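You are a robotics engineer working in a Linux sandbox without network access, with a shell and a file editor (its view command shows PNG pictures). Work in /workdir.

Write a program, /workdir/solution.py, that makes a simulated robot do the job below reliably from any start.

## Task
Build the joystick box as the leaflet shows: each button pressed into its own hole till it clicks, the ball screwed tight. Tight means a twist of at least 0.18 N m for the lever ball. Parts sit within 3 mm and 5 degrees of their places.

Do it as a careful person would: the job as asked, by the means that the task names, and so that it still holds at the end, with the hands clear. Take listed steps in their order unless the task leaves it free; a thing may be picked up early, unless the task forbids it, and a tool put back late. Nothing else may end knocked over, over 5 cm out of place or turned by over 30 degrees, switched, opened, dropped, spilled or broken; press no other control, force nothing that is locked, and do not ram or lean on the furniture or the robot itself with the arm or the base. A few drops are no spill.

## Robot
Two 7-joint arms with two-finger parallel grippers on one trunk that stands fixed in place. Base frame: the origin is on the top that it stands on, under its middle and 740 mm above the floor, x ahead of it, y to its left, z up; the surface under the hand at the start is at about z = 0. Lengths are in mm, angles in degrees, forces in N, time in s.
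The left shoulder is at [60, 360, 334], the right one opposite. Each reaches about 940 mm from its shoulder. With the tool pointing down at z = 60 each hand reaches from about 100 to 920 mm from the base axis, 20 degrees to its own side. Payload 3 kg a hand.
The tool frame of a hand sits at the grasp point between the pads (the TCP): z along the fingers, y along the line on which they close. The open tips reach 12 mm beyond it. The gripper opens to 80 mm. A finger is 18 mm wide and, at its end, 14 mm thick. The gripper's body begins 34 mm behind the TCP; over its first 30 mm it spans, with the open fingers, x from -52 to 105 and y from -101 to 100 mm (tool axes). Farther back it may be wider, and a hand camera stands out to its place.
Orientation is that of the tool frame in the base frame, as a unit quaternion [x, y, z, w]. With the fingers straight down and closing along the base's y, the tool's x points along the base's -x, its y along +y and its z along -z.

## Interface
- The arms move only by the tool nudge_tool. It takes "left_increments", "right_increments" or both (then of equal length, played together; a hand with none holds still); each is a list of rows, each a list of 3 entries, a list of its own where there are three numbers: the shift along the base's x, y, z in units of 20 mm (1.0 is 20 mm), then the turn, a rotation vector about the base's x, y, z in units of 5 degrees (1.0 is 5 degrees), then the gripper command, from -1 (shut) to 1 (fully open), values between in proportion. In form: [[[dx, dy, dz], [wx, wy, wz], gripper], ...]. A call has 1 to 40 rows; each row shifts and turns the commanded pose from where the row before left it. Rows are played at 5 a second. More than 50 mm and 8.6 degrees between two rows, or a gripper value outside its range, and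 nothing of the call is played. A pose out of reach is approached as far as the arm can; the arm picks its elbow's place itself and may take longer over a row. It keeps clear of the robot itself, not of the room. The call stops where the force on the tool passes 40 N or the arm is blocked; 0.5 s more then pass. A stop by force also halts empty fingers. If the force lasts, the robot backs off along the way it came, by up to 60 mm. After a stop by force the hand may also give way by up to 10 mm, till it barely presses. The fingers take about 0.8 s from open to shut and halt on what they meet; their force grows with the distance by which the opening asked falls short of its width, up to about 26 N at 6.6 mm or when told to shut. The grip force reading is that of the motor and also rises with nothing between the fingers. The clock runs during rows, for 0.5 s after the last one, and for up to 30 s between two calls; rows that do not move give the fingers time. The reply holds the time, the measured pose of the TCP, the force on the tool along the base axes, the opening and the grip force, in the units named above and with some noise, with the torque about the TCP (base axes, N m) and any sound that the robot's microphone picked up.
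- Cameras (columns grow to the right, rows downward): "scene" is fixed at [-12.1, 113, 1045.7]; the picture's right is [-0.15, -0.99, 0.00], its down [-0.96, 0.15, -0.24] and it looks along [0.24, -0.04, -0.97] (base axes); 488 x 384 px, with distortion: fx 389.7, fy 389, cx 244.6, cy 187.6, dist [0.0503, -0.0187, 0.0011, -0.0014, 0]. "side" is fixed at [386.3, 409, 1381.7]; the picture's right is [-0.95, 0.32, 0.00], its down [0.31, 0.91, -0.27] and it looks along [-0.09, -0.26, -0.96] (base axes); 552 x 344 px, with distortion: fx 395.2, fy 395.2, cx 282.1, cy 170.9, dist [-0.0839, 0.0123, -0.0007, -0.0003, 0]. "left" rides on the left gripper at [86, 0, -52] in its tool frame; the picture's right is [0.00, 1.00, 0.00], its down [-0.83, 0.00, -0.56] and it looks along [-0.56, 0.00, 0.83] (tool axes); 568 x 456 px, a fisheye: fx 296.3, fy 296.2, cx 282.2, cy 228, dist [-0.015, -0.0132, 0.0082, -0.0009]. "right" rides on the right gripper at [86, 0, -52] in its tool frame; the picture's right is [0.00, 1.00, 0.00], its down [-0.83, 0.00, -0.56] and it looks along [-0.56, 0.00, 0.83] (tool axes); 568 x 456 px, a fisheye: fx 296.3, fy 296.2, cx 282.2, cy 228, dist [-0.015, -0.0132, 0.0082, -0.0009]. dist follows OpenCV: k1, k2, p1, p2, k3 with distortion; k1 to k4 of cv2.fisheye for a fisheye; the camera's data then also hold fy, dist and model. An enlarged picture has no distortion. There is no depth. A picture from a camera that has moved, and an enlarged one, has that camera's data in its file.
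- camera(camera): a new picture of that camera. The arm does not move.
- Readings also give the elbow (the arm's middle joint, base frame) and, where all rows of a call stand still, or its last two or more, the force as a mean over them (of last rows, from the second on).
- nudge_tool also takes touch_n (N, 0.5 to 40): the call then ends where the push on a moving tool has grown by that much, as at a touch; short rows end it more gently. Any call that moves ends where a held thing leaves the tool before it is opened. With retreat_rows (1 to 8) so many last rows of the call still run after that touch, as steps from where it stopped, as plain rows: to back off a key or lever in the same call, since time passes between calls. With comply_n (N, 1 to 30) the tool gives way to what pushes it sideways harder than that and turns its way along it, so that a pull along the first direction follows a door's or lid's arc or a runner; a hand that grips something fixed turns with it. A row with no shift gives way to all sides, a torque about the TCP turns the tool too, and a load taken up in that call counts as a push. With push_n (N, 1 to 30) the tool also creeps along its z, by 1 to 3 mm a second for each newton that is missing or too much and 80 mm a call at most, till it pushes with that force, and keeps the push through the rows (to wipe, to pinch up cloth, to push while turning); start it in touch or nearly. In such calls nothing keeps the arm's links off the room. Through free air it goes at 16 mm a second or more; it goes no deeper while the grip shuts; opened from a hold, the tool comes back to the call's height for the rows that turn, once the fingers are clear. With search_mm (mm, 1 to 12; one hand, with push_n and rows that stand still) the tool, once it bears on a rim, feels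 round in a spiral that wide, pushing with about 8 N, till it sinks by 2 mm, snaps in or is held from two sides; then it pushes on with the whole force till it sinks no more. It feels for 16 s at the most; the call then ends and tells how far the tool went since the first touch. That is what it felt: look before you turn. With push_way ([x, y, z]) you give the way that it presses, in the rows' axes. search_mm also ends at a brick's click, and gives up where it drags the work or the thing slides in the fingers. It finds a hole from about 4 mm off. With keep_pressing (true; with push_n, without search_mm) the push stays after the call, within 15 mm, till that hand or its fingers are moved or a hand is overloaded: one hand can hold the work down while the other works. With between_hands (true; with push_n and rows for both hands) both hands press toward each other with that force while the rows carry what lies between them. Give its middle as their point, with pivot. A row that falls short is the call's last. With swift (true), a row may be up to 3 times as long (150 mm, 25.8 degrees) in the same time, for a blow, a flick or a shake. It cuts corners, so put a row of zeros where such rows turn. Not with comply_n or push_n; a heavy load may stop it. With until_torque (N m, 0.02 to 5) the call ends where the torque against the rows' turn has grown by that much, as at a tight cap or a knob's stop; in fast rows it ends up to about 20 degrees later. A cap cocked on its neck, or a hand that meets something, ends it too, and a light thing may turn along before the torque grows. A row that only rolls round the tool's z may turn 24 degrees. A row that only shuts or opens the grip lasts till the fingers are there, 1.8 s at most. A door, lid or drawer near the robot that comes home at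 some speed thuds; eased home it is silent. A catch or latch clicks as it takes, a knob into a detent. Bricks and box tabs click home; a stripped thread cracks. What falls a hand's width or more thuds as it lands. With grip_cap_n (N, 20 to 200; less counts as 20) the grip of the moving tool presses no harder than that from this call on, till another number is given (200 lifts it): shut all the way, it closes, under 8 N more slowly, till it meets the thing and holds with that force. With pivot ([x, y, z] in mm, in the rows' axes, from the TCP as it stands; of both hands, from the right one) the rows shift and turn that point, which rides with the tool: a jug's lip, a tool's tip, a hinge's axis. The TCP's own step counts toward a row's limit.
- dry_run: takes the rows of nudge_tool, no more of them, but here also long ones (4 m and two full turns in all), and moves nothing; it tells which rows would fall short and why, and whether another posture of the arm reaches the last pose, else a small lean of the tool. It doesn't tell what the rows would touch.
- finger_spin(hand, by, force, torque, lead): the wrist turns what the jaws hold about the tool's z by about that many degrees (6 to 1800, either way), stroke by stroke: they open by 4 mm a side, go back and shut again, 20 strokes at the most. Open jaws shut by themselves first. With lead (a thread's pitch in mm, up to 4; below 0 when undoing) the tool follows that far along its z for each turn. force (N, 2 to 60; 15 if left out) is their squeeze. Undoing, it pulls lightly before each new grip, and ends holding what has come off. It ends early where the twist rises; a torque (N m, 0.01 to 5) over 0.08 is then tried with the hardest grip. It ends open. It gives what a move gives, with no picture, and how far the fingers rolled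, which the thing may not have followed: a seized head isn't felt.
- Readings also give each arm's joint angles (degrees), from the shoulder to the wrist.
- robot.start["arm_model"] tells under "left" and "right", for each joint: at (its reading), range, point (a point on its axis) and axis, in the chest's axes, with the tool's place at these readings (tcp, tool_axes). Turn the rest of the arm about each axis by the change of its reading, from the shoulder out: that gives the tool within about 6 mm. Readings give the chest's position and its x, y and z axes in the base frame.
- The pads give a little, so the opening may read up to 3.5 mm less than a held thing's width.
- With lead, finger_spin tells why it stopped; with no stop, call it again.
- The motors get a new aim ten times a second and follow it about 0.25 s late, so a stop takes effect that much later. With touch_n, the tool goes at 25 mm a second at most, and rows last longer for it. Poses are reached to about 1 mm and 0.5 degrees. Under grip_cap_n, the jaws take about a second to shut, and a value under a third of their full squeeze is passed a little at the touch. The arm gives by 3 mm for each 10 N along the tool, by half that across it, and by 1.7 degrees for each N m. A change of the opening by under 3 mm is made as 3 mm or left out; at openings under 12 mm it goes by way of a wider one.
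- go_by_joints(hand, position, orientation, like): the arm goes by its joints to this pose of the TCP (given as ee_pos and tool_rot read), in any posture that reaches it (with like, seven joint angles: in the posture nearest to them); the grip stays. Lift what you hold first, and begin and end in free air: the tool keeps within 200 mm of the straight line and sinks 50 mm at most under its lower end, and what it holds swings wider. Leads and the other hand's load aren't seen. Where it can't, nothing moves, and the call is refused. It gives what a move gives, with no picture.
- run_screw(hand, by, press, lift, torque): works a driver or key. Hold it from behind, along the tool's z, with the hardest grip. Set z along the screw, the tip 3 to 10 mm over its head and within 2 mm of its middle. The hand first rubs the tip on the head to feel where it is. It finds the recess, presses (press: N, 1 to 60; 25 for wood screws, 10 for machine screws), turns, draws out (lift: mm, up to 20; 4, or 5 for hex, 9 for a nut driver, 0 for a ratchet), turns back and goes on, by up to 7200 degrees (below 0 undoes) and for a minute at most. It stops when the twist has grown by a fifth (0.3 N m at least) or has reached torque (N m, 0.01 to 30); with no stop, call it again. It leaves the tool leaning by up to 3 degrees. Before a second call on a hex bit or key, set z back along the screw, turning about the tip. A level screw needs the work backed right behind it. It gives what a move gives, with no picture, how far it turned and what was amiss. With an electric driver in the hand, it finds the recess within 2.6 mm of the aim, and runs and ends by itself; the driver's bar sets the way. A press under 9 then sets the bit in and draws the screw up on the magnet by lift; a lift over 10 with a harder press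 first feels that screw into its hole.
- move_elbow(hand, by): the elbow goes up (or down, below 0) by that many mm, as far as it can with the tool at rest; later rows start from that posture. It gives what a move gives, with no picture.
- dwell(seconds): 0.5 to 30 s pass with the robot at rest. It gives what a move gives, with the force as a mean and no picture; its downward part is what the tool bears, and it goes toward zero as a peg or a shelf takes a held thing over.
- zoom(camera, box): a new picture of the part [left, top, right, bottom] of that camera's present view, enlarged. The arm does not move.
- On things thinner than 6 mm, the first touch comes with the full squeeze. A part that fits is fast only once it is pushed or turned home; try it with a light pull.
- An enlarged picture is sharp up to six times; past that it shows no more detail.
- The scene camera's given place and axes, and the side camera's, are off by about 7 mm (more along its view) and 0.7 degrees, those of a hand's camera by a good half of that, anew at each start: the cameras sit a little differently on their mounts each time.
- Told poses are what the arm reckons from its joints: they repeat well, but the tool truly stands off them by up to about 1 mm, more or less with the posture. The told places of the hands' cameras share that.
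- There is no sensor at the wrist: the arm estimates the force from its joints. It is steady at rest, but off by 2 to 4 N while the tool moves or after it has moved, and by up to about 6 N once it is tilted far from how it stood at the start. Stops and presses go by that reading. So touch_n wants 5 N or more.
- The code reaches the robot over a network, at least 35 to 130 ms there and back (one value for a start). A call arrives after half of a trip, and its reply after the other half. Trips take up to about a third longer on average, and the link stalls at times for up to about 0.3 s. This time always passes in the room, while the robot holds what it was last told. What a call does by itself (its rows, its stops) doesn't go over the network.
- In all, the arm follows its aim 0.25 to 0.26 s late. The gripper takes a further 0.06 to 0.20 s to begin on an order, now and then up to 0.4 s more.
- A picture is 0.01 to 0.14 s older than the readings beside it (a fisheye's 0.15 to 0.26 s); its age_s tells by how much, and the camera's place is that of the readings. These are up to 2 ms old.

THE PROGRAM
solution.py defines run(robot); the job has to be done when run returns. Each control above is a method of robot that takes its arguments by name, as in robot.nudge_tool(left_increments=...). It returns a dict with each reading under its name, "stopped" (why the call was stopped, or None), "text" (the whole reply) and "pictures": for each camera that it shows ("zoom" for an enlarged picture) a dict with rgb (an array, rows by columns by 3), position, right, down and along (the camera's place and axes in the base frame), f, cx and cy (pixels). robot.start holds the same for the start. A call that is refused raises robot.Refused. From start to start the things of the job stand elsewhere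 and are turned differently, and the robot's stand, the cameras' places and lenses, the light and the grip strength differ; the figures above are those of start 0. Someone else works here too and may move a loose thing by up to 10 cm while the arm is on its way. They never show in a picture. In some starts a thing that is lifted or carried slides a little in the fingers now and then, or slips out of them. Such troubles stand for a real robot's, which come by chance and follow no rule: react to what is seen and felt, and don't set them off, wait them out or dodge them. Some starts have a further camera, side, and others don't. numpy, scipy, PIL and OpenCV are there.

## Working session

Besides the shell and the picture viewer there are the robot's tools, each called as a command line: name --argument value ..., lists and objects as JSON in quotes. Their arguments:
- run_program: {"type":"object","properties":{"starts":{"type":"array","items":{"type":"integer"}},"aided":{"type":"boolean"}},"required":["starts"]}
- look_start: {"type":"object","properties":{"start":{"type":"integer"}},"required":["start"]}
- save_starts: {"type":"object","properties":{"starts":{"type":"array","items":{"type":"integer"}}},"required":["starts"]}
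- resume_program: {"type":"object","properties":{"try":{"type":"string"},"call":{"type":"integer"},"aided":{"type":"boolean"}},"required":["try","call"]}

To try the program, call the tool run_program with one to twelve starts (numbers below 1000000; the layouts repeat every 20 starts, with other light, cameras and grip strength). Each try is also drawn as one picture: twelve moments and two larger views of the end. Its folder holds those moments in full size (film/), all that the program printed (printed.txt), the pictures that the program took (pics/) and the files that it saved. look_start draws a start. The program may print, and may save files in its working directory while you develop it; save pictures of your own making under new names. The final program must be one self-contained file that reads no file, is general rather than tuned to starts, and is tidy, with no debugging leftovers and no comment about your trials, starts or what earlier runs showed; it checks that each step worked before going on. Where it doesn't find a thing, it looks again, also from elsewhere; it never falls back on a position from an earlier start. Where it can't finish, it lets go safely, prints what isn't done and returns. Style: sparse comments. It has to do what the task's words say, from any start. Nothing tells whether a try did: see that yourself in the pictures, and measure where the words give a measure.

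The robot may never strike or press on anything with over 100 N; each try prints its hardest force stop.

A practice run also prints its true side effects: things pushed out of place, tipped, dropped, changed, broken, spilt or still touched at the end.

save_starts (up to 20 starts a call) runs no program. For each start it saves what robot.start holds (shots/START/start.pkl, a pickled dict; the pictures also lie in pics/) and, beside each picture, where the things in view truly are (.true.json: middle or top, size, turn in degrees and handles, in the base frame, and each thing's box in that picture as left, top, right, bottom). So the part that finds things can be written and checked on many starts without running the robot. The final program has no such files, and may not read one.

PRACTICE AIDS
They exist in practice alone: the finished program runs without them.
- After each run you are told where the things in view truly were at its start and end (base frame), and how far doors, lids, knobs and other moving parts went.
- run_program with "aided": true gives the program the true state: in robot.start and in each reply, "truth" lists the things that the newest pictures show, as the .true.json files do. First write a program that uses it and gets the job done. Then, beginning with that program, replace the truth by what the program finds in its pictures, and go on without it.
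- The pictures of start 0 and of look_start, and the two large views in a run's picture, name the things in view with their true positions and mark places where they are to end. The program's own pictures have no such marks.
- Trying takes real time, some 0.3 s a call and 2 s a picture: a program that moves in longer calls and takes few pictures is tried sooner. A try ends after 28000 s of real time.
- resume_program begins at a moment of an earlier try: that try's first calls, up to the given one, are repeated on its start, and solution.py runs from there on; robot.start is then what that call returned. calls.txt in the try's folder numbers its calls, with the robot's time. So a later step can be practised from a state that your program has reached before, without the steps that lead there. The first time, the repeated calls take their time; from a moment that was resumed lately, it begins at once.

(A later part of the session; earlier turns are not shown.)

```bash
cd /workdir && cat src/f_plan.py
```

```text
STANDOFF, HOVER = 65.0, 22.0
REGRASP = 8
ROLLS = (0, 30, -30, 60, -60)
LEANS = range(-25, 51, 5)  # that the hand can take close to the table
UPS_IN_HAND = np.array([UP @ tool_axes(0, lean) for lean in LEANS])


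@dataclass
class Handling:
    """How a kind of part is gripped and fitted."""
    width: float
    grips: tuple  # places along the part's axis
    backs: tuple  # how far behind that place the TCP may stay
    fitting_leans: tuple  # of the tool against the part's axis
    standing_tilt: float  # it comes to stand if it is let go with no more than this
    entry: float  # heights over the seat: where it meets the case or the lever,
    inside: float  # where it is surely guided,
    releases: tuple  # and where it may be let go


HANDLING = {name: Handling(2 * SHAPES[name].radius, (8,), (5,), (-20, 35), 20, 20, 16.5, (13,)) for name in HOLES}
HANDLING["sleeve"] = Handling(14, (11, 0), (0, 7, 13), (-20, 80), 7, 41, 25, (1, 12, 22))
HANDLING["washer"] = Handling(38, (0,), (7.5, 11.5), (-15, 30), 60, 32, 26, (5, 8, 12))
HANDLING["ball"] = Handling(35, (0,), (0,), (-2, 2), 12, 9, 6.5, (0,))


@dataclass
class Grasp:
    cost: float
    arm: Arm
    tool: Pose
    opening: float


def open_width(name):
    return HANDLING[name].width + 12


def box_points(low, high, spacing):
    """Points on the edges of a box and on the face that looks along z."""
    axes = [np.linspace(a, b, int(np.ceil((b - a) / spacing)) + 1) for a, b in zip(low, high)]
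    points = np.stack(np.meshgrid(*axes), -1).reshape(-1, 3)
    faces = (np.isclose(points, low) | np.isclose(points, high)).sum(1)
    return points[(faces > 1) | np.isclose(points[:, 2], high[2])]


@lru_cache
def hand_points(opening):
    """Points on the hand and in the wrist behind it, and the margin that each wants."""
    boxes = [(box, 7, 0) for box in hand_boxes(opening)[:2]] + [(box, 12, 1) for box in hand_boxes(opening)[2:6]]
    boxes += [(box, 15, 3) for box in hand_boxes(opening)[6:] + CAMERA_BOXES]
    parts = [(box_points(*box, spacing), margin) for box, spacing, margin in boxes]
    parts += [(-behind * UP[None], radius) for behind, radius in ((135, 50), (175, 55), (215, 68), (260, 68), (290, 50))]
    return (np.vstack([points for points, _ in parts]),
            np.concatenate([np.full(len(points), margin) for points, margin in parts]))


def clearance(scene, points, margins, without=None):
    """The floor is known well, so its gap counts fourfold."""
    return np.minimum(scene.gap(points, without) - margins, 4 * (scene.floor_gap(points) - margins)).min(1)


def room(scene, poses, opening, without=None, load=()):
    """The clearance of the hand and its load at each pose. Plain collisions are only judged roughly."""
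    places, axes = stacked(poses)
    points, margins = hand_points(round(opening))
    points, margins = np.vstack([points, *load]), np.r_[margins, np.zeros(len(load))]
    gaps = np.zeros(len(poses))
    for every in (37, 7, 1):
        near = gaps > -8
        if near.any():
            placed = places[near, None] + points[::every] @ axes[near].transpose(0, 2, 1)
            gaps[near] = clearance(scene, placed, margins[::every], without)
    return gaps


def arm_room(scene, arm, angles):
    return clearance(scene, *arm.chain.balls(angles))


def strains(scene, arm, angles):
    """How awkward each posture is; endless where it cannot be taken."""
    margins, gaps = arm.chain.margins(angles), arm_room(scene, arm, np.nan_to_num(angles))
    cost = (1.5 * ((angles[:, 6] + 45) / 100) ** 2 + np.abs(angles[:, 2]) / 60 + np.maximum(0, 20 - gaps) / 10
            + np.maximum(0, 12 - margins).sum(1) / 3 + np.maximum(0, 104 - angles[:, 3]) / 25)
    return np.where((margins.min(1) > 3) & (gaps > 0), cost, np.inf)


def backed(tool, by):
    return tool.shifted(-by * tool.axis)


def burdens(scene, arm, tools, opening, without=None, least=1.5):
    """How awkward and how cramped each tool pose is, with the way there; endless where it cannot be taken."""
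    gaps = room(scene, tools, opening, without)
    costs = np.array([angle(tool.axis, -UP) for tool in tools]) / 30 + 0.7 * np.maximum(0, 10 - gaps)
    costs[gaps <= least] = np.inf
    ways = [pose for tool, gap in zip(tools, gaps) if gap > least for pose in (tool, backed(tool, STANDOFF))]
    if ways:
        rolled = np.array([strains(scene, arm, arm.chain.postures(ways, roll)) for roll in ROLLS])
        costs[gaps > least] += rolled.reshape(len(ROLLS), -1, 2).max(2).min(0)
    return costs


def cheapest(costs, options):
    return [options[i] for i in np.argsort(costs) if np.isfinite(costs[i])]


def turning(arm, tools):
    return np.array([np.linalg.norm(turn_between(arm.aim.R, tool.R)) for tool in tools])


def ways_out(scene, hand, pose):
    """Poses ever farther out in the open from a pose."""
    def in_the_open(height, reach):
        place = np.r_[np.clip(pose.p[0], 260, scene.leaflet.p[0] - 60), pose.p[1], 0]
        shoulder = SHOULDERS[hand] * [1, 1, 0]
        place = shoulder + unit(place - shoulder) * max(reach, np.linalg.norm(place - shoulder))
        return place + UP * max(height, pose.p[2])

    return [Pose(np.r_[pose.p[:2], max(150, pose.p[2])], pose.R), Pose(in_the_open(160, 340), pose.R),
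            Pose(in_the_open(260, 400), pose.R), Pose(in_the_open(280, 430), turn(swing(pose.axis, -UP)) @ pose.R)]


def find_route(scene, arm, stops):
    """Postures on a clear way to the first of the stops, from where the tool can glide on to the others."""
    chain, ends = arm.chain, [arm.pose, stops[0]]
    load = arm.held.out(SHAPES[arm.holds].skin[::3]) if arm.holds else ()
    spare = room(scene, ends, arm.width, load=load) - 2
    least_for_arm = min(0, arm_room(scene, arm, arm.angles[None])[0] - 2)
    onward = [pose for a, b in zip(stops, stops[1:]) for pose in glide(a, b)]

    @lru_cache
    def is_clear(first, last):
        postures = strides(np.array(first), np.array(last), 2)
        poses = chain.poses(postures)
        needed = [gap + 0.1 * np.linalg.norm(stacked(poses)[0] - end.p, axis=1) for gap, end in zip(spare, ends)]
        return (arm_room(scene, arm, postures).min() > least_for_arm
                and np.all(room(scene, poses, arm.width, load=load) >= np.minimum(np.min(needed, axis=0), 18)))

    def corners(pose, angles):
        postures = np.vstack([chain.postures(ways_out(scene, arm.hand, pose), roll) for roll in (angles[2], 0)])
        usable = postures[chain.margins(postures).min(1) > 3]
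        return [tuple(angles), *dict.fromkeys(map(tuple, usable.round()))]

    outs = corners(arm.pose, arm.angles)
    arrivals = np.vstack([chain.postures(stops[:1], roll) for roll in ROLLS])
    for arrival in cheapest(strains(scene, arm, arrivals), arrivals):
        after = chain.track(arrival, onward)
        if chain.margins(after).min() < 1.5 or arm_room(scene, arm, after).min() < 0:
            continue
        ins = corners(stops[0], arrival)
        for i, j in sorted(product(range(len(outs)), range(len(ins))), key=sum):
            route = [outs[0]] * (i > 0) + [outs[i], ins[j]] + [ins[0]] * (j > 0)
            if all(map(is_clear, route, route[1:])):
                return np.array(route)
    return None


def lean_in_hand(axis):
    """The pitch that the tool needs to have a part upright whose axis it holds like this."""
    return np.copysign(angle(axis, -UP), axis[0])


def suits_fitting(name, axis):
    least, most = HANDLING[name].fitting_leans
    return least - 1 <= lean_in_hand(axis) <= most + 1 and abs(axis[1]) < 0.1


def settled(name, axis):
    """The axis with which a part comes to rest when it is let go."""
    tilt = angle(axis, UP)
    if tilt <= HANDLING[name].standing_tilt or name == "washer":
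        return UP
    if name in HOLES:
        return -UP if tilt > 113 else tilted(83, heading(axis))
    return axis if name == "ball" else tilted(90, heading(axis))


def grasp_cost(name, axis):
    """A part is fitted as it is gripped, or stood up first, or turned over in more than one go."""
    if suits_fitting(name, axis):
        return abs(lean_in_hand(axis)) / 12
    tilt = np.degrees(np.arccos(min(1, (UPS_IN_HAND @ axis).max())))
    rest = angle(settled(name, tilted(tilt, 0)), UP)
    return REGRASP + (3 + rest / 15 if rest > 1 else tilt / 6)


def grasps(name, part):
    """The ways to grip a part, as cost and tool pose: across its axis, or just anyhow to move it."""
    how, yaws = HANDLING[name], np.arange(0, 360, 7.5)
    for axis in (part.axis, -part.axis) if name == "sleeve" else (part.axis,):
        across = unit(np.cross(UP, axis + [1e-4, 0, 0]))
        frame = np.c_[np.cross(across, axis), across, axis]
        for lean in range(-160, 161, 5):
            cost = grasp_cost(name, UP @ tool_axes(0, lean))
            for axes in frame @ turn(np.outer(yaws, UP)) @ tool_axes(0, lean):
                if axes[2, 2] < -0.55 and abs(axes[2, 1]) < 0.36:
                    for (i, grip), (j, back) in product(enumerate(how.grips), enumerate(how.backs)):
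                        yield cost + 6 * abs(axes[2, 1]) + i + j, Pose(part.p + axis * grip - axes[:, 2] * back, axes)
    for yaw, lean in product(yaws, LEANS):
        axes = tool_axes(yaw, lean)
        cost = max(2 * REGRASP, grasp_cost(name, part.axis @ axes))
        if name == "washer":
            lowest_corner = axes @ [-9 * np.sign(lean), 0, 12]
            yield cost + abs(lean) / 3, Pose(part.p - lowest_corner * [0.8, 0.8, 1] - UP / 2, axes)
            continue
        by_the_ends = name != "ball" and abs(part.axis @ axes[:, 1]) > 0.95
        for off, back in product((0, 7, -7, 12) if by_the_ends else (0, 7, -7), (5, 9, 14)):
            yield cost + abs(off) / 2 + back ** 2 / 16, Pose(part.p + axes @ [off, 0, -back], axes)


def reaches_seat(scene, arm, name):
    tools = [Pose(scene.seat(name) + UP * 25, tool_axes(yaw)) for yaw in range(0, 360, 15)]
    return np.isfinite(burdens(scene, arm, tools, 30, least=-50)).any()


def rank_grasps(scene, arms, name, part):
    """Grasps with room for the hand, best first. In a tight spot, wide open jaws may sweep a button to their middle."""
    options, ranked = sorted(grasps(name, part), key=lambda grasp: grasp[0]), []
    handicaps = [0.7 * i + REGRASP * (not reaches_seat(scene, arm, name)) for i, arm in enumerate(arms)]
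    for aside, first in product((0, 15, -15) if name in HOLES else (0,), range(0, len(options), 250)):
        costs = np.array([cost + abs(aside) / 3 for cost, _ in options[first:first + 250]])
        if sum(grasp.cost < costs[0] + 4 for grasp in ranked) > 40:
            continue
        tools = [tool.shifted(aside * tool.R[:, 1]) for _, tool in options[first:first + 250]]
        opening = open_width(name) + 2 * abs(aside)
        for arm, handicap in zip(arms, handicaps):
            totals = costs + burdens(scene, arm, tools, opening, name) + handicap
            ranked += [Grasp(total, arm, tool, opening) for total, tool in zip(totals, tools) if np.isfinite(total)]
    return sorted(ranked, key=lambda grasp: grasp.cost)


def has_way_back(scene, tool, opening, without=None):
    return room(scene, [backed(tool, by) for by in (12, 25, 45, STANDOFF)], opening, without).min() > 1.5


def facing(point, distance, axes):
    """The tool's pose with these axes whose camera has a point in plain view."""
    eye = Pose(np.zeros(3), axes) @ CAMERA
    return Pose(point - eye.out(unit(np.array([0, -0.15, 1])) * distance), axes)


def holding_at(held, place, axes):
    """The tool's pose with these axes that has the middle of a held part at a place."""
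    return Pose(place - axes @ held.p, axes)


def uprighted(held, axes):
    """The tool's axes nearest to these that have a held part upright."""
    return turn(swing(axes @ held.axis, UP)) @ axes


def free_places(scene, hands):
    """Flat places with room all round, the handiest for these hands first."""
    grid = scene.board.out([[x, y, 0] for x in range(-150, 260, 25) for y in range(-500, 501, 25)])
    grid[:, 2] = scene.floor(grid)
    gaps = scene.gap(grid + UP * 15)
    reaches = np.array([np.linalg.norm((grid - SHOULDERS[hand])[:, :2], axis=1) for hand in hands])
    cost = np.abs(reaches - 450).max(0) + 4 * np.maximum(0, 120 - gaps)
    places = []
    for i in np.argsort(cost):
        if gaps[i] > 35 and scene.is_flat(grid[i], 36) and all(np.linalg.norm(grid[i] - at) > 60 for at in places):
            places.append(grid[i])
    return places[:8]


def placings(scene, arm, arms):
    """Tool poses that put the held part on a free place: as upright as can be, and handy for the next grasp."""
    name, held, opening = arm.holds, arm.held, open_width(arm.holds)
    places = free_places(scene, [arm.hand] if reaches_seat(scene, arm, name) else SHOULDERS)

    def drawback(lean):
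        axis = tool_axes(0, lean) @ held.axis
        return angle(settled(name, axis), UP) + angle(settled(name, axis), axis) / 2 + abs(lean) / 10

    for lean in sorted(LEANS, key=drawback):
        tool = holding_at(held, np.zeros(3), tool_axes(0, lean))
        tips = tool.out(hand_points(round(opening))[0][:80])
        rise = max(-(tool @ held).out(SHAPES[name].skin)[:, 2].min(), 1.5 - tips[:, 2].min())
        stands = settled(name, tool.R @ held.axis)[2] > 0.999
        yaws = range(0, 360, 15 if stands else 30)
        tools = [holding_at(held, place + UP * rise, tool_axes(yaw, lean)) for place in places for yaw in yaws]
        costs = burdens(scene, arm, tools, opening, least=4) + turning(arm, tools) / 150
        tools = cheapest(costs + np.arange(len(tools)) // len(yaws) * 0.6, tools)
        tools = [tool for tool in tools[:40] if has_way_back(scene, tool, opening)]
        if not stands:
            regrasps = [rank_grasps(scene, arms, name, laid(scene, name, tool @ held)) for tool in tools[:16]]
            tools = cheapest([ranked[0].cost + i / 8 if ranked else np.inf for i, ranked in enumerate(regrasps)], tools)
        yield from tools[:8]


def laid(scene, name, pose):
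    return scene.resting(name, pose.p, -UP, settled(name, pose.axis))
```

```bash
cd /workdir && cat src/g_job.py
```

```text
# Viewpoints over the table: place, yaw and pitch of the left and of the right hand.
STATIONS = [((400, 270, 370, 0, 32), (400, -190, 370, 0, 32)),
            ((400, 270, 370, 0, 4), (400, -190, 370, 0, 4)),
            ((420, 380, 380, 50, 20), (420, -300, 380, -50, 20)),
            ((320, 200, 380, -60, 30), (320, -140, 380, 60, 30)),
            ((500, 220, 400, -20, 35), (500, -160, 400, 20, 35))]
PARKING = {hand: Pose(shoulder + [420, 0, 390], tool_axes(0, -35)) for hand, shoulder in SHOULDERS.items()}
SEARCH_ORDER = sorted(STEPS, key=lambda name: (name not in ("ball", "washer"), name == "white"))
PROOF = {**dict.fromkeys(STEPS, 0.45), "white": 0.52, "sleeve": 0.5, "washer": 0.6, "ball": 0.6}

ATTEMPTS, TIGHT = 16, 0.25


class Job:
    def __init__(self, robot):
        self.robot, self.scene = robot, Scene()
        self.arms = {hand: Arm(robot, hand) for hand in SHOULDERS}
        self.arm, self.white = self.arms["right"], {}
        self.is_stale = True
        self.is_placed = self.is_tight = self.was_held = self.has_rolled = False
        self.tried = []

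    # Getting about

    def both_arms(self):
        return sorted(self.arms.values(), key=lambda arm: arm is not self.arm)

    def travel(self, arm, goal):
        if self.scene.leaflet is None:
            route = np.vstack([arm.angles, arm.chain.postures([goal], 0)])
        else:
            route = find_route(self.scene, arm, [goal])
        if route is None:
            raise Blocked(f"the {arm.hand} arm has no clear way")
        arm.travel(route, goal)

    def park(self, arm):
        if not arm.is_at(PARKING[arm.hand], 10, 5):
            self.travel(arm, PARKING[arm.hand])

    def use(self, arm):
        self.arm = arm
        self.park(self.both_arms()[1])

    def go_to(self, arm, stops):
        """Goes to the first of the stops, if the arm can go on to the others from there."""
        self.use(arm)
        route = find_route(self.scene, arm, stops)
        if route is None or any("no clear posture" in arm.try_out([stop]) for stop in stops):
            return False
        try:
            arm.travel(route, stops[0])
        except Blocked:
            return False
        return "fall short" not in arm.try_out(stops)

    def repeats(self, tool):
        """A cost for doing the same thing as before once more."""
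        return 3 * sum(np.linalg.norm(tool.p - old.p) < 30 and np.linalg.norm(turn_between(old.R, tool.R)) < 25
                       for old in self.tried)

    # Finding things

    def tour(self):
        for station in STATIONS:
            goals = {hand: Pose(np.array(at[:3], float), tool_axes(*at[3:])) for hand, at in zip(SHOULDERS, station)}
            for arm in self.both_arms():
                with suppress(Blocked):
                    self.travel(arm, goals[arm.hand])
            for arm in self.arms.values():
                yield arm, arm.look()

    def set_up(self):
        scene, seen = self.scene, []
        for arm in self.arms.values():
            arm.move(Pose(np.r_[arm.pose.p[:2], 400], arm.pose.R), 45)
        for arm, view in self.tour():
            seen.append((arm, view))
            case, support = find_case(view, leeway=10)
            if support > 0.6:
                # Until the camera is calibrated, the known height of the case tells its own.
                error = UP * (case.p[2] - CASE_TOP)
                view.eye, scene.case = view.eye.shifted(-error), scene.case or case.shifted(-error)
            if len(seen) >= 4 and scene.case and self.map_furniture([view for _, view in seen]):
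                break
        else:
            raise Trouble("the case, its board and the leaflet were not all found")
        for arm in self.arms.values():
            self.calibrate(arm)
        for arm, view in seen:
            view.set_mount(arm.mount)
        self.map_furniture([view for _, view in seen])

    def map_furniture(self, views):
        board, on_board = find_board(views, self.scene.case)
        leaflet, on_leaflet = find_leaflet(views[2:], self.scene.case)
        if min(on_board, on_leaflet) > 0.3:
            self.scene.board, self.scene.leaflet = board, leaflet
        return self.scene.leaflet is not None

    def calibrate(self, arm):
        self.use(arm)
        side, middle, sightings = np.sign(SHOULDERS[arm.hand][1]), self.scene.case.out([-10, 0, 0]), []
        for yaw, pitch in ((55, 5), (0, 32), (-85, 5), (-40, 15), (20, 0), (90, 20), (-60, 25)):
            with suppress(Blocked):
                self.travel(arm, facing(middle, 215, tool_axes(side * yaw, pitch)))
                arm.stay(2)
                view = arm.zoom(middle, 115)
                case, support = case_in_camera(view)
                sightings += [(view.tool, case)] if support > 0.7 else []
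            if len(sightings) >= 3:
                mount, case, agree = fit_mount(sightings[-3:])
                if agree:
                    arm.mount, self.scene.case = mount, case
                    return
        raise Trouble(f"the {arm.hand} camera could not be calibrated on the case")

    def survey(self, wanted):
        """Finds anew where the case and the loose parts lie."""
        scene, found, rest, has_case = self.scene, {}, None, False
        for count, (arm, view) in enumerate(self.tour()):
            has_case = has_case or self.locate_case(view)
            ground = GroundMap(view, scene)
            self.white.setdefault(arm.hand, ground.white)
            rest = rest or ground.find_rest()
            scene.rest = rest or scene.rest
            missing = [name for name in SEARCH_ORDER if name not in (*found, *scene.fitted, self.arm.holds)]
            for name in missing:
                areas = (False, True) if name == wanted and self.was_held else (False,)
                for spot in (spot for area in areas for spot in ground.spots(name, 0.68 if count < 4 else 0.5, area)):
                    if name not in found and all(np.linalg.norm(spot - part.p) > 24 for part in found.values()):
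                        part = self.identify(arm, arm.zoom(spot, 45), name, spot)
                        found.update({name: part} if part else {})
            if has_case and (set(missing) <= set(found) or (count >= 5 and wanted in (None, *found))):
                break
        scene.loose, self.is_stale = found, False
        self.has_rolled |= wanted == "ball" and self.was_held
        if wanted not in (None, *found):
            raise Trouble(f"the {wanted} part was not found")

    def locate_case(self, view):
        """Checks in a wide view that the case is where it was, or finds it anew."""
        scene = self.scene
        case, support = fit_level([view], case_edges(scene.fitted), scene.case, (6, 4, 2.5, 2))
        if support < 0.55:
            case, support = find_case(view, scene.fitted)
        if support > 0.55 and np.abs(case.out(SHAFT) - scene.case.out(SHAFT)).max() > 3:
            scene.case = case
        return support > 0.55

    def identify(self, arm, view, name, near):
        reach = 17 if name == "white" else 9
        part, support = examine(view, self.scene, name, near, self.white[arm.hand], reach)
        if support < PROOF[name]:
            return None
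        rival = LOOKALIKES.get(name)
        if rival and rival not in self.scene.fitted and examine(view, self.scene, rival, near, self.white[arm.hand], reach)[1] > support:
            return None
        return part

    def refit_case(self, view):
        scene, arm = self.scene, self.arm
        filled = [name for name in scene.fitted if name in HOLES]
        bodies = {name: Pose(scene.seat(name), np.eye(3)) for name in filled}
        bodies.update({arm.holds: view.tool @ arm.held} if arm.holds else {})
        screens = [(pose, -SHAPES[name].half_size, SHAPES[name].half_size) for name, pose in bodies.items()]
        start = Pose(np.r_[scene.case.p[:2], CASE_TOP], scene.case.R)
        case, support = fit_level([view], case_edges(filled), start, (6, 4, 2, 1.2, 1), screens, leeway=1)
        if support < 0.45:
            raise Trouble("the case is not where it was")
        scene.case = case

    def measure_held(self, view):
        """Finds how the part sits in the fingers, where it may have slid or turned. Tells whether it was seen."""
        arm = self.arm

        def fit_from(start):
            def doubts(pose):
                held = view.tool.inverse() @ pose
                return np.r_[(held.p - start.p) / [4, 0.7, 1.5], (held.axis - start.axis) / [0.03, 0.01, 0.03]]

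            return fit_part(view, arm.holds, view.tool @ start, (3, 2, 1.5, 1, 0.7), doubts)

        pose, support = fit_from(arm.held)
        if support < 0.55:
            slides = [*product((-4, 0, 4), (-4, 0, 4, 8), (-12, 0, 12)), *product((0,), (0,), range(-48, 49, 8))]
            fits = [fit_from(arm.held.nudged(np.array([x, 0, z, 0, pivot, 0]))) for x, z, pivot in slides]
            other, more = max(fits, key=lambda fit: fit[1])
            pose, support = (other, more) if more > support + 0.08 else (pose, support)
        if support > 0.3:
            arm.held = view.tool.inverse() @ pose
        return support > 0.3

    def hole_seen_by(self, eye):
        """The axis of the held ball in the tool frame, if its hole shows to this arm's camera."""
        arm = self.arm
        start, screens = arm.pose @ arm.held, [(arm.pose, *box) for box in hand_boxes(arm.width)]
        view = eye.zoom(start.p, 30)
        ball = fit_part(view, "ball", start, (4, 2.5, 1.5, 1), lambda pose: (pose.p - start.p) / 2, screens)[0]
        axis = find_ball_axis(view, ball.p, screens)
        return None if axis is None else axis @ arm.pose.R

    def find_hole(self):
        """Shows the held ball to both cameras. A hole that does not show is taken to be under a pad."""
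        arm, other = self.both_arms()
        side = np.sign(SHOULDERS[other.hand][1])
        shown = Pose(np.array([self.scene.case.p[0] + 20, -100 * side, 240]), tool_axes(90 * side, -85))
        axis = self.hole_seen_by(arm)
        if axis is None:
            self.travel(arm, shown)
        for yaw, pitch in ((0, -45), (40, -40), (-40, -40), (0, 25)):
            if axis is None:
                with suppress(Blocked):
                    self.travel(other, facing(shown.p, 230, tool_axes(yaw - 90 * side, pitch)))
                    axis = self.hole_seen_by(other)
        axis = np.array([0.0, 1, 0]) if axis is None else axis
        if angle(axis, arm.held.axis) > 12:
            arm.held = pose_along(arm.held.p, axis)

    def height_over_seat(self, name):
        """How far above its seat a part is seen on the case, or None if it is not there."""
        seat = self.scene.seat(name)
        view = self.arm.zoom(seat + UP * 8, 40)

        def doubts(pose):
            return np.r_[(pose.p - seat)[:2] / 0.7, pose.axis[:2] / 0.03]

        starts = [Pose(seat + UP * rise, np.eye(3)) for rise in np.arange(0, HANDLING[name].entry, 4)]
        fits = [fit_part(view, name, start, (2.5, 1.5, 1, 0.7), doubts, self.scene.screens()) for start in starts]
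        pose, support = max(fits, key=lambda fit: fit[1])
        return pose.p[2] - seat[2] if support > 0.4 and np.linalg.norm((pose.p - seat)[:2]) < 3 else None

    def find_on_seat(self, name):
        """The height of a part over its seat, looked at from other sides if need be."""
        arm, seat = self.arm, self.scene.seat(name)
        height = self.height_over_seat(name) if np.linalg.norm(arm.pose.p - seat) < 150 else None
        for yaw in (0, 80, -80):
            if height is None:
                with suppress(Trouble):
                    self.travel(arm, facing(seat, 190, tool_axes(heading(seat - SHOULDERS[arm.hand]) + yaw, 15)))
                    self.refit_case(arm.zoom(self.scene.case.p, 130))
                    height = self.height_over_seat(name)
        if height is None:
            self.is_placed = False
            raise Trouble(f"the {name} part is not in its place")
        return height

    # Handling parts

    def come_before(self, name, grasp):
        return (has_way_back(self.scene, grasp.tool, grasp.opening, name)
                and self.go_to(grasp.arm, [backed(grasp.tool, STANDOFF), grasp.tool]))

    def look_closely(self, name, expected):
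        arm = self.arm
        view = arm.zoom(expected.p, 42)
        part, support = examine(view, self.scene, name, expected.p, self.white[arm.hand], like=expected)
        if support < PROOF[name] + 0.08:
            is_likely = support > PROOF[name] - 0.13 and np.linalg.norm(part.p - expected.p) < 5
            part = self.identify(arm, view, name, expected.p) or (part if is_likely else None)
        if part is None:
            raise Trouble(f"the {name} part is no longer where it was seen")
        return part

    def approach(self, name):
        """Brings an open hand before a part and looks at it closely. Gives the pose for the grasp."""
        scene = self.scene
        for _ in range(3):
            ranked = rank_grasps(scene, self.both_arms(), name, scene.loose[name])
            ranked.sort(key=lambda grasp: grasp.cost + self.repeats(grasp.tool))
            grasp = next((grasp for grasp in ranked[:80] if self.come_before(name, grasp)), None)
            if grasp is None:
                raise Trouble(f"the {name} part cannot be reached")
            self.tried.append(grasp.tool)
            self.arm.grip(grasp.opening)
            expected = scene.loose[name]
            part = scene.loose[name] = self.look_closely(name, expected)
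            twist = swing(expected.axis, part.axis)
            tool = Pose(part.p, turn(twist)) @ grasp.tool.shifted(-expected.p)
            if np.linalg.norm(twist) < 10 and room(scene, [tool], grasp.opening, name)[0] > 0.5:
                return tool
        raise Trouble(f"the {name} part does not lie still")

    def pick(self, name):
        tool = self.approach(name)
        arm, part, opening = self.arm, self.scene.loose.pop(name), self.arm.opening
        arm.move(backed(tool, 25))
        touched = arm.shift(tool.p - arm.aim.p, 5, touch_n=10)
        if not touched:
            arm.settle(tool, 1.0)
            arm.grip(0)
        held = arm.pose.inverse() @ part
        is_across = abs(held.axis[1]) < 0.1
        is_sure = is_across and held.axis[2] < -0.5
        if touched or not (-2.5 if is_sure else -9) < arm.width + 1 - HANDLING[name].width < (2.5 if is_sure else 25):
            arm.grip(opening)
            arm.move(backed(tool, STANDOFF))
            raise Trouble(f"the {name} part was not gripped")
        axis = held.axis * [1, not is_across, 1] * (-1 if name == "sleeve" and held.axis[2] > 0 else 1)
        arm.holds, arm.held = name, pose_along(held.p * [1, 0, 1], axis)
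        lifted = arm.aim.shifted(UP * 14)
        if has_way_back(self.scene, lifted, arm.width):
            arm.move(lifted, 7)
        arm.move(backed(arm.aim, STANDOFF - 10), 15)

    def set_down(self):
        """Puts the held part on a free place, from where it can be taken better."""
        arm, scene, name = self.arm, self.scene, self.arm.holds
        tool = next((tool for tool in placings(scene, arm, self.both_arms())
                     if self.go_to(arm, [tool.shifted(UP * 50), tool, backed(tool, STANDOFF)])), None)
        if tool is None:
            raise Trouble(f"there is no place to put the {name} part down")
        arm.move(tool.shifted(UP * 10))
        arm.shift(-UP * 10.5, 3, touch_n=6)
        part = arm.pose @ arm.held
        arm.let_go(open_width(name))
        arm.move(backed(arm.aim, STANDOFF))
        scene.loose[name] = laid(scene, name, part)
        self.has_rolled = name == "ball" and scene.loose[name].axis[2] < 0.999

    def bring_over_seat(self, name):
        """Gives the height over the seat at which the part can be let go, or None if the grasp does not suit."""
        arm, scene, how = self.arm, self.scene, HANDLING[name]
        if not suits_fitting(name, arm.held.axis):
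            return None
        options = [(rise, holding_at(arm.held, scene.seat(name) + UP * rise, uprighted(arm.held, tool_axes(yaw))))
                   for rise in how.releases for yaw in range(0, 360, 15)]
        rises, tools = zip(*options)
        costs = (burdens(scene, arm, tools, how.width + 8, least=0.5) + turning(arm, tools) / 150
                 + np.array(rises) / 5 + [self.repeats(tool) for tool in tools])
        for rise, tool in cheapest(costs, options):
            if self.go_to(arm, [tool.shifted(UP * (how.entry + HOVER - rise)), tool]):
                self.tried.append(tool)
                return rise
        return None

    def lower_in(self, name, release):
        """Lowers the held part into its hole or over the shaft, feeling for the way. Tells whether it went in."""
        arm, scene, how = self.arm, self.scene, HANDLING[name]

        def is_inside():
            return (arm.pose @ arm.held).p[2] - scene.seat(name)[2] <= how.inside

        for _ in range(3):
            view = arm.zoom(arm.pose.out([0, 0, 70]), 200)
            if not (self.measure_held(view) and suits_fitting(name, arm.held.axis)):
                return False
            self.refit_case(view)
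            above = holding_at(arm.held, scene.seat(name) + UP * (how.entry + 3), uprighted(arm.held, arm.aim.R))
            if room(scene, [above.shifted(-UP * (how.entry + 3 - release))], how.width + 8)[0] < -1:
                return False
            arm.move(above, 10)
            arm.settle(above, 0.3)
            arm.shift(-UP * (how.entry + 3 - release), 3 if how.entry > 30 else 2, touch_n=12 if name in HOLES else 7)
            if not is_inside():
                arm.stay(3, push_n=6, search_mm=4, push_way=[0, 0, -1])
            if is_inside():
                return True
            arm.move(above.shifted(UP * (HOVER - 3)))
        return False

    def place(self, name):
        """Takes the held part to its seat and leaves it there, or puts it down for another grasp."""
        arm = self.arm
        if self.has_rolled:
            self.find_hole()
        release = self.bring_over_seat(name)
        if release is not None and self.lower_in(name, release):
            self.is_placed, self.is_tight = True, name == "ball" and self.screw()
            arm.let_go(HANDLING[name].width + 8)
            arm.shift(UP * 55)
        else:
            self.set_down()
            self.has_rolled |= name == "ball" and release is not None

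    def screw(self):
        return any(self.arm.spin(1800, TIGHT) for _ in range(4))

    def come_over(self, point, opening):
        """Brings an upright hand over a point on the case. Gives its arm."""
        tools = [Pose(point, tool_axes(yaw)) for yaw in range(0, 360, 15)]
        for arm in self.both_arms():
            for tool in cheapest(burdens(self.scene, arm, tools, opening) + turning(arm, tools) / 40, tools):
                if self.go_to(arm, [tool.shifted(UP * 35), tool]):
                    arm.grip(opening)
                    return arm
        raise Trouble("no hand can get over the seat")

    def press_home(self, name):
        top = self.scene.seat(name) + UP * (SHAPES[name].half_height + 12)
        arm = self.come_over(top, 0)
        arm.move(Pose(top + UP * 6, arm.aim.R))
        arm.settle(Pose(top + UP * 6, arm.aim.R), 1.0)
        arm.shift(-UP * 9, 1.2, touch_n=6)
        for depth in (4, 2, 2, 1.5, 1.5, 1.5, 1.5, 1.5):
            if not arm.clicks and arm.force[2] < 32:
                arm.press(depth)
        arm.shift(UP * 50)
        if not arm.clicks:
            raise Trouble(f"the {name} button did not click")

    def tighten_ball(self, height):
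        middle = self.scene.seat("ball") + UP * height
        arm = self.come_over(middle, open_width("ball"))
        arm.shift(middle - arm.aim.p, 5, touch_n=10)
        self.is_tight = self.screw()
        arm.shift(UP * 55)

    def fit(self, name):
        """One go at a part, from wherever the last one ended."""
        is_loose = not (self.arm.holds or self.is_placed)
        if self.is_stale or (is_loose and name not in self.scene.loose):
            self.survey(name if is_loose else None)
        if is_loose:
            self.pick(name)
        if self.arm.holds:
            self.arm.clicks, self.was_held = 0, True
            self.place(name)
        if not self.is_placed:
            return
        height = self.find_on_seat(name)
        if name in HOLES:
            self.press_home(name)
        elif name == "ball" and (height > 2.5 or not self.is_tight):
            return self.tighten_ball(height)
        elif height > 2.5:
            raise Trouble(f"the {name} part has not gone all the way down")
        self.scene.fitted.append(name)

    def work(self):
        self.set_up()
        for name in STEPS:
            self.is_placed, self.was_held, self.tried = False, False, []
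            for _ in range(ATTEMPTS):
                try:
                    self.fit(name)
                except (Trouble, self.robot.Refused) as trouble:
                    print(trouble)
                    self.is_stale = True
                if name in self.scene.fitted:
                    break
            else:
                raise Trouble(f"gave up on the {name} part")

    def lower_and_let_go(self):
        arm = self.arm
        arm.shift(-UP * arm.pose.p[2], arm.pose.p[2] / 30, touch_n=6)
        arm.let_go(open_width(arm.holds))
        arm.move(backed(arm.aim, STANDOFF))

    def withdraw(self):
        for put_away in (self.set_down, self.lower_and_let_go):
            with suppress(Trouble, self.robot.Refused):
                if self.arm.holds:
                    put_away()
        for arm in self.both_arms():
            with suppress(Trouble, self.robot.Refused):
                self.park(arm)


def run(robot):
    job = Job(robot)
    try:
        job.work()
    except (Trouble, robot.Refused) as trouble:
        print(trouble)
        print("not done:", ", ".join(name for name in STEPS if name not in job.scene.fitted))
    job.withdraw()
```

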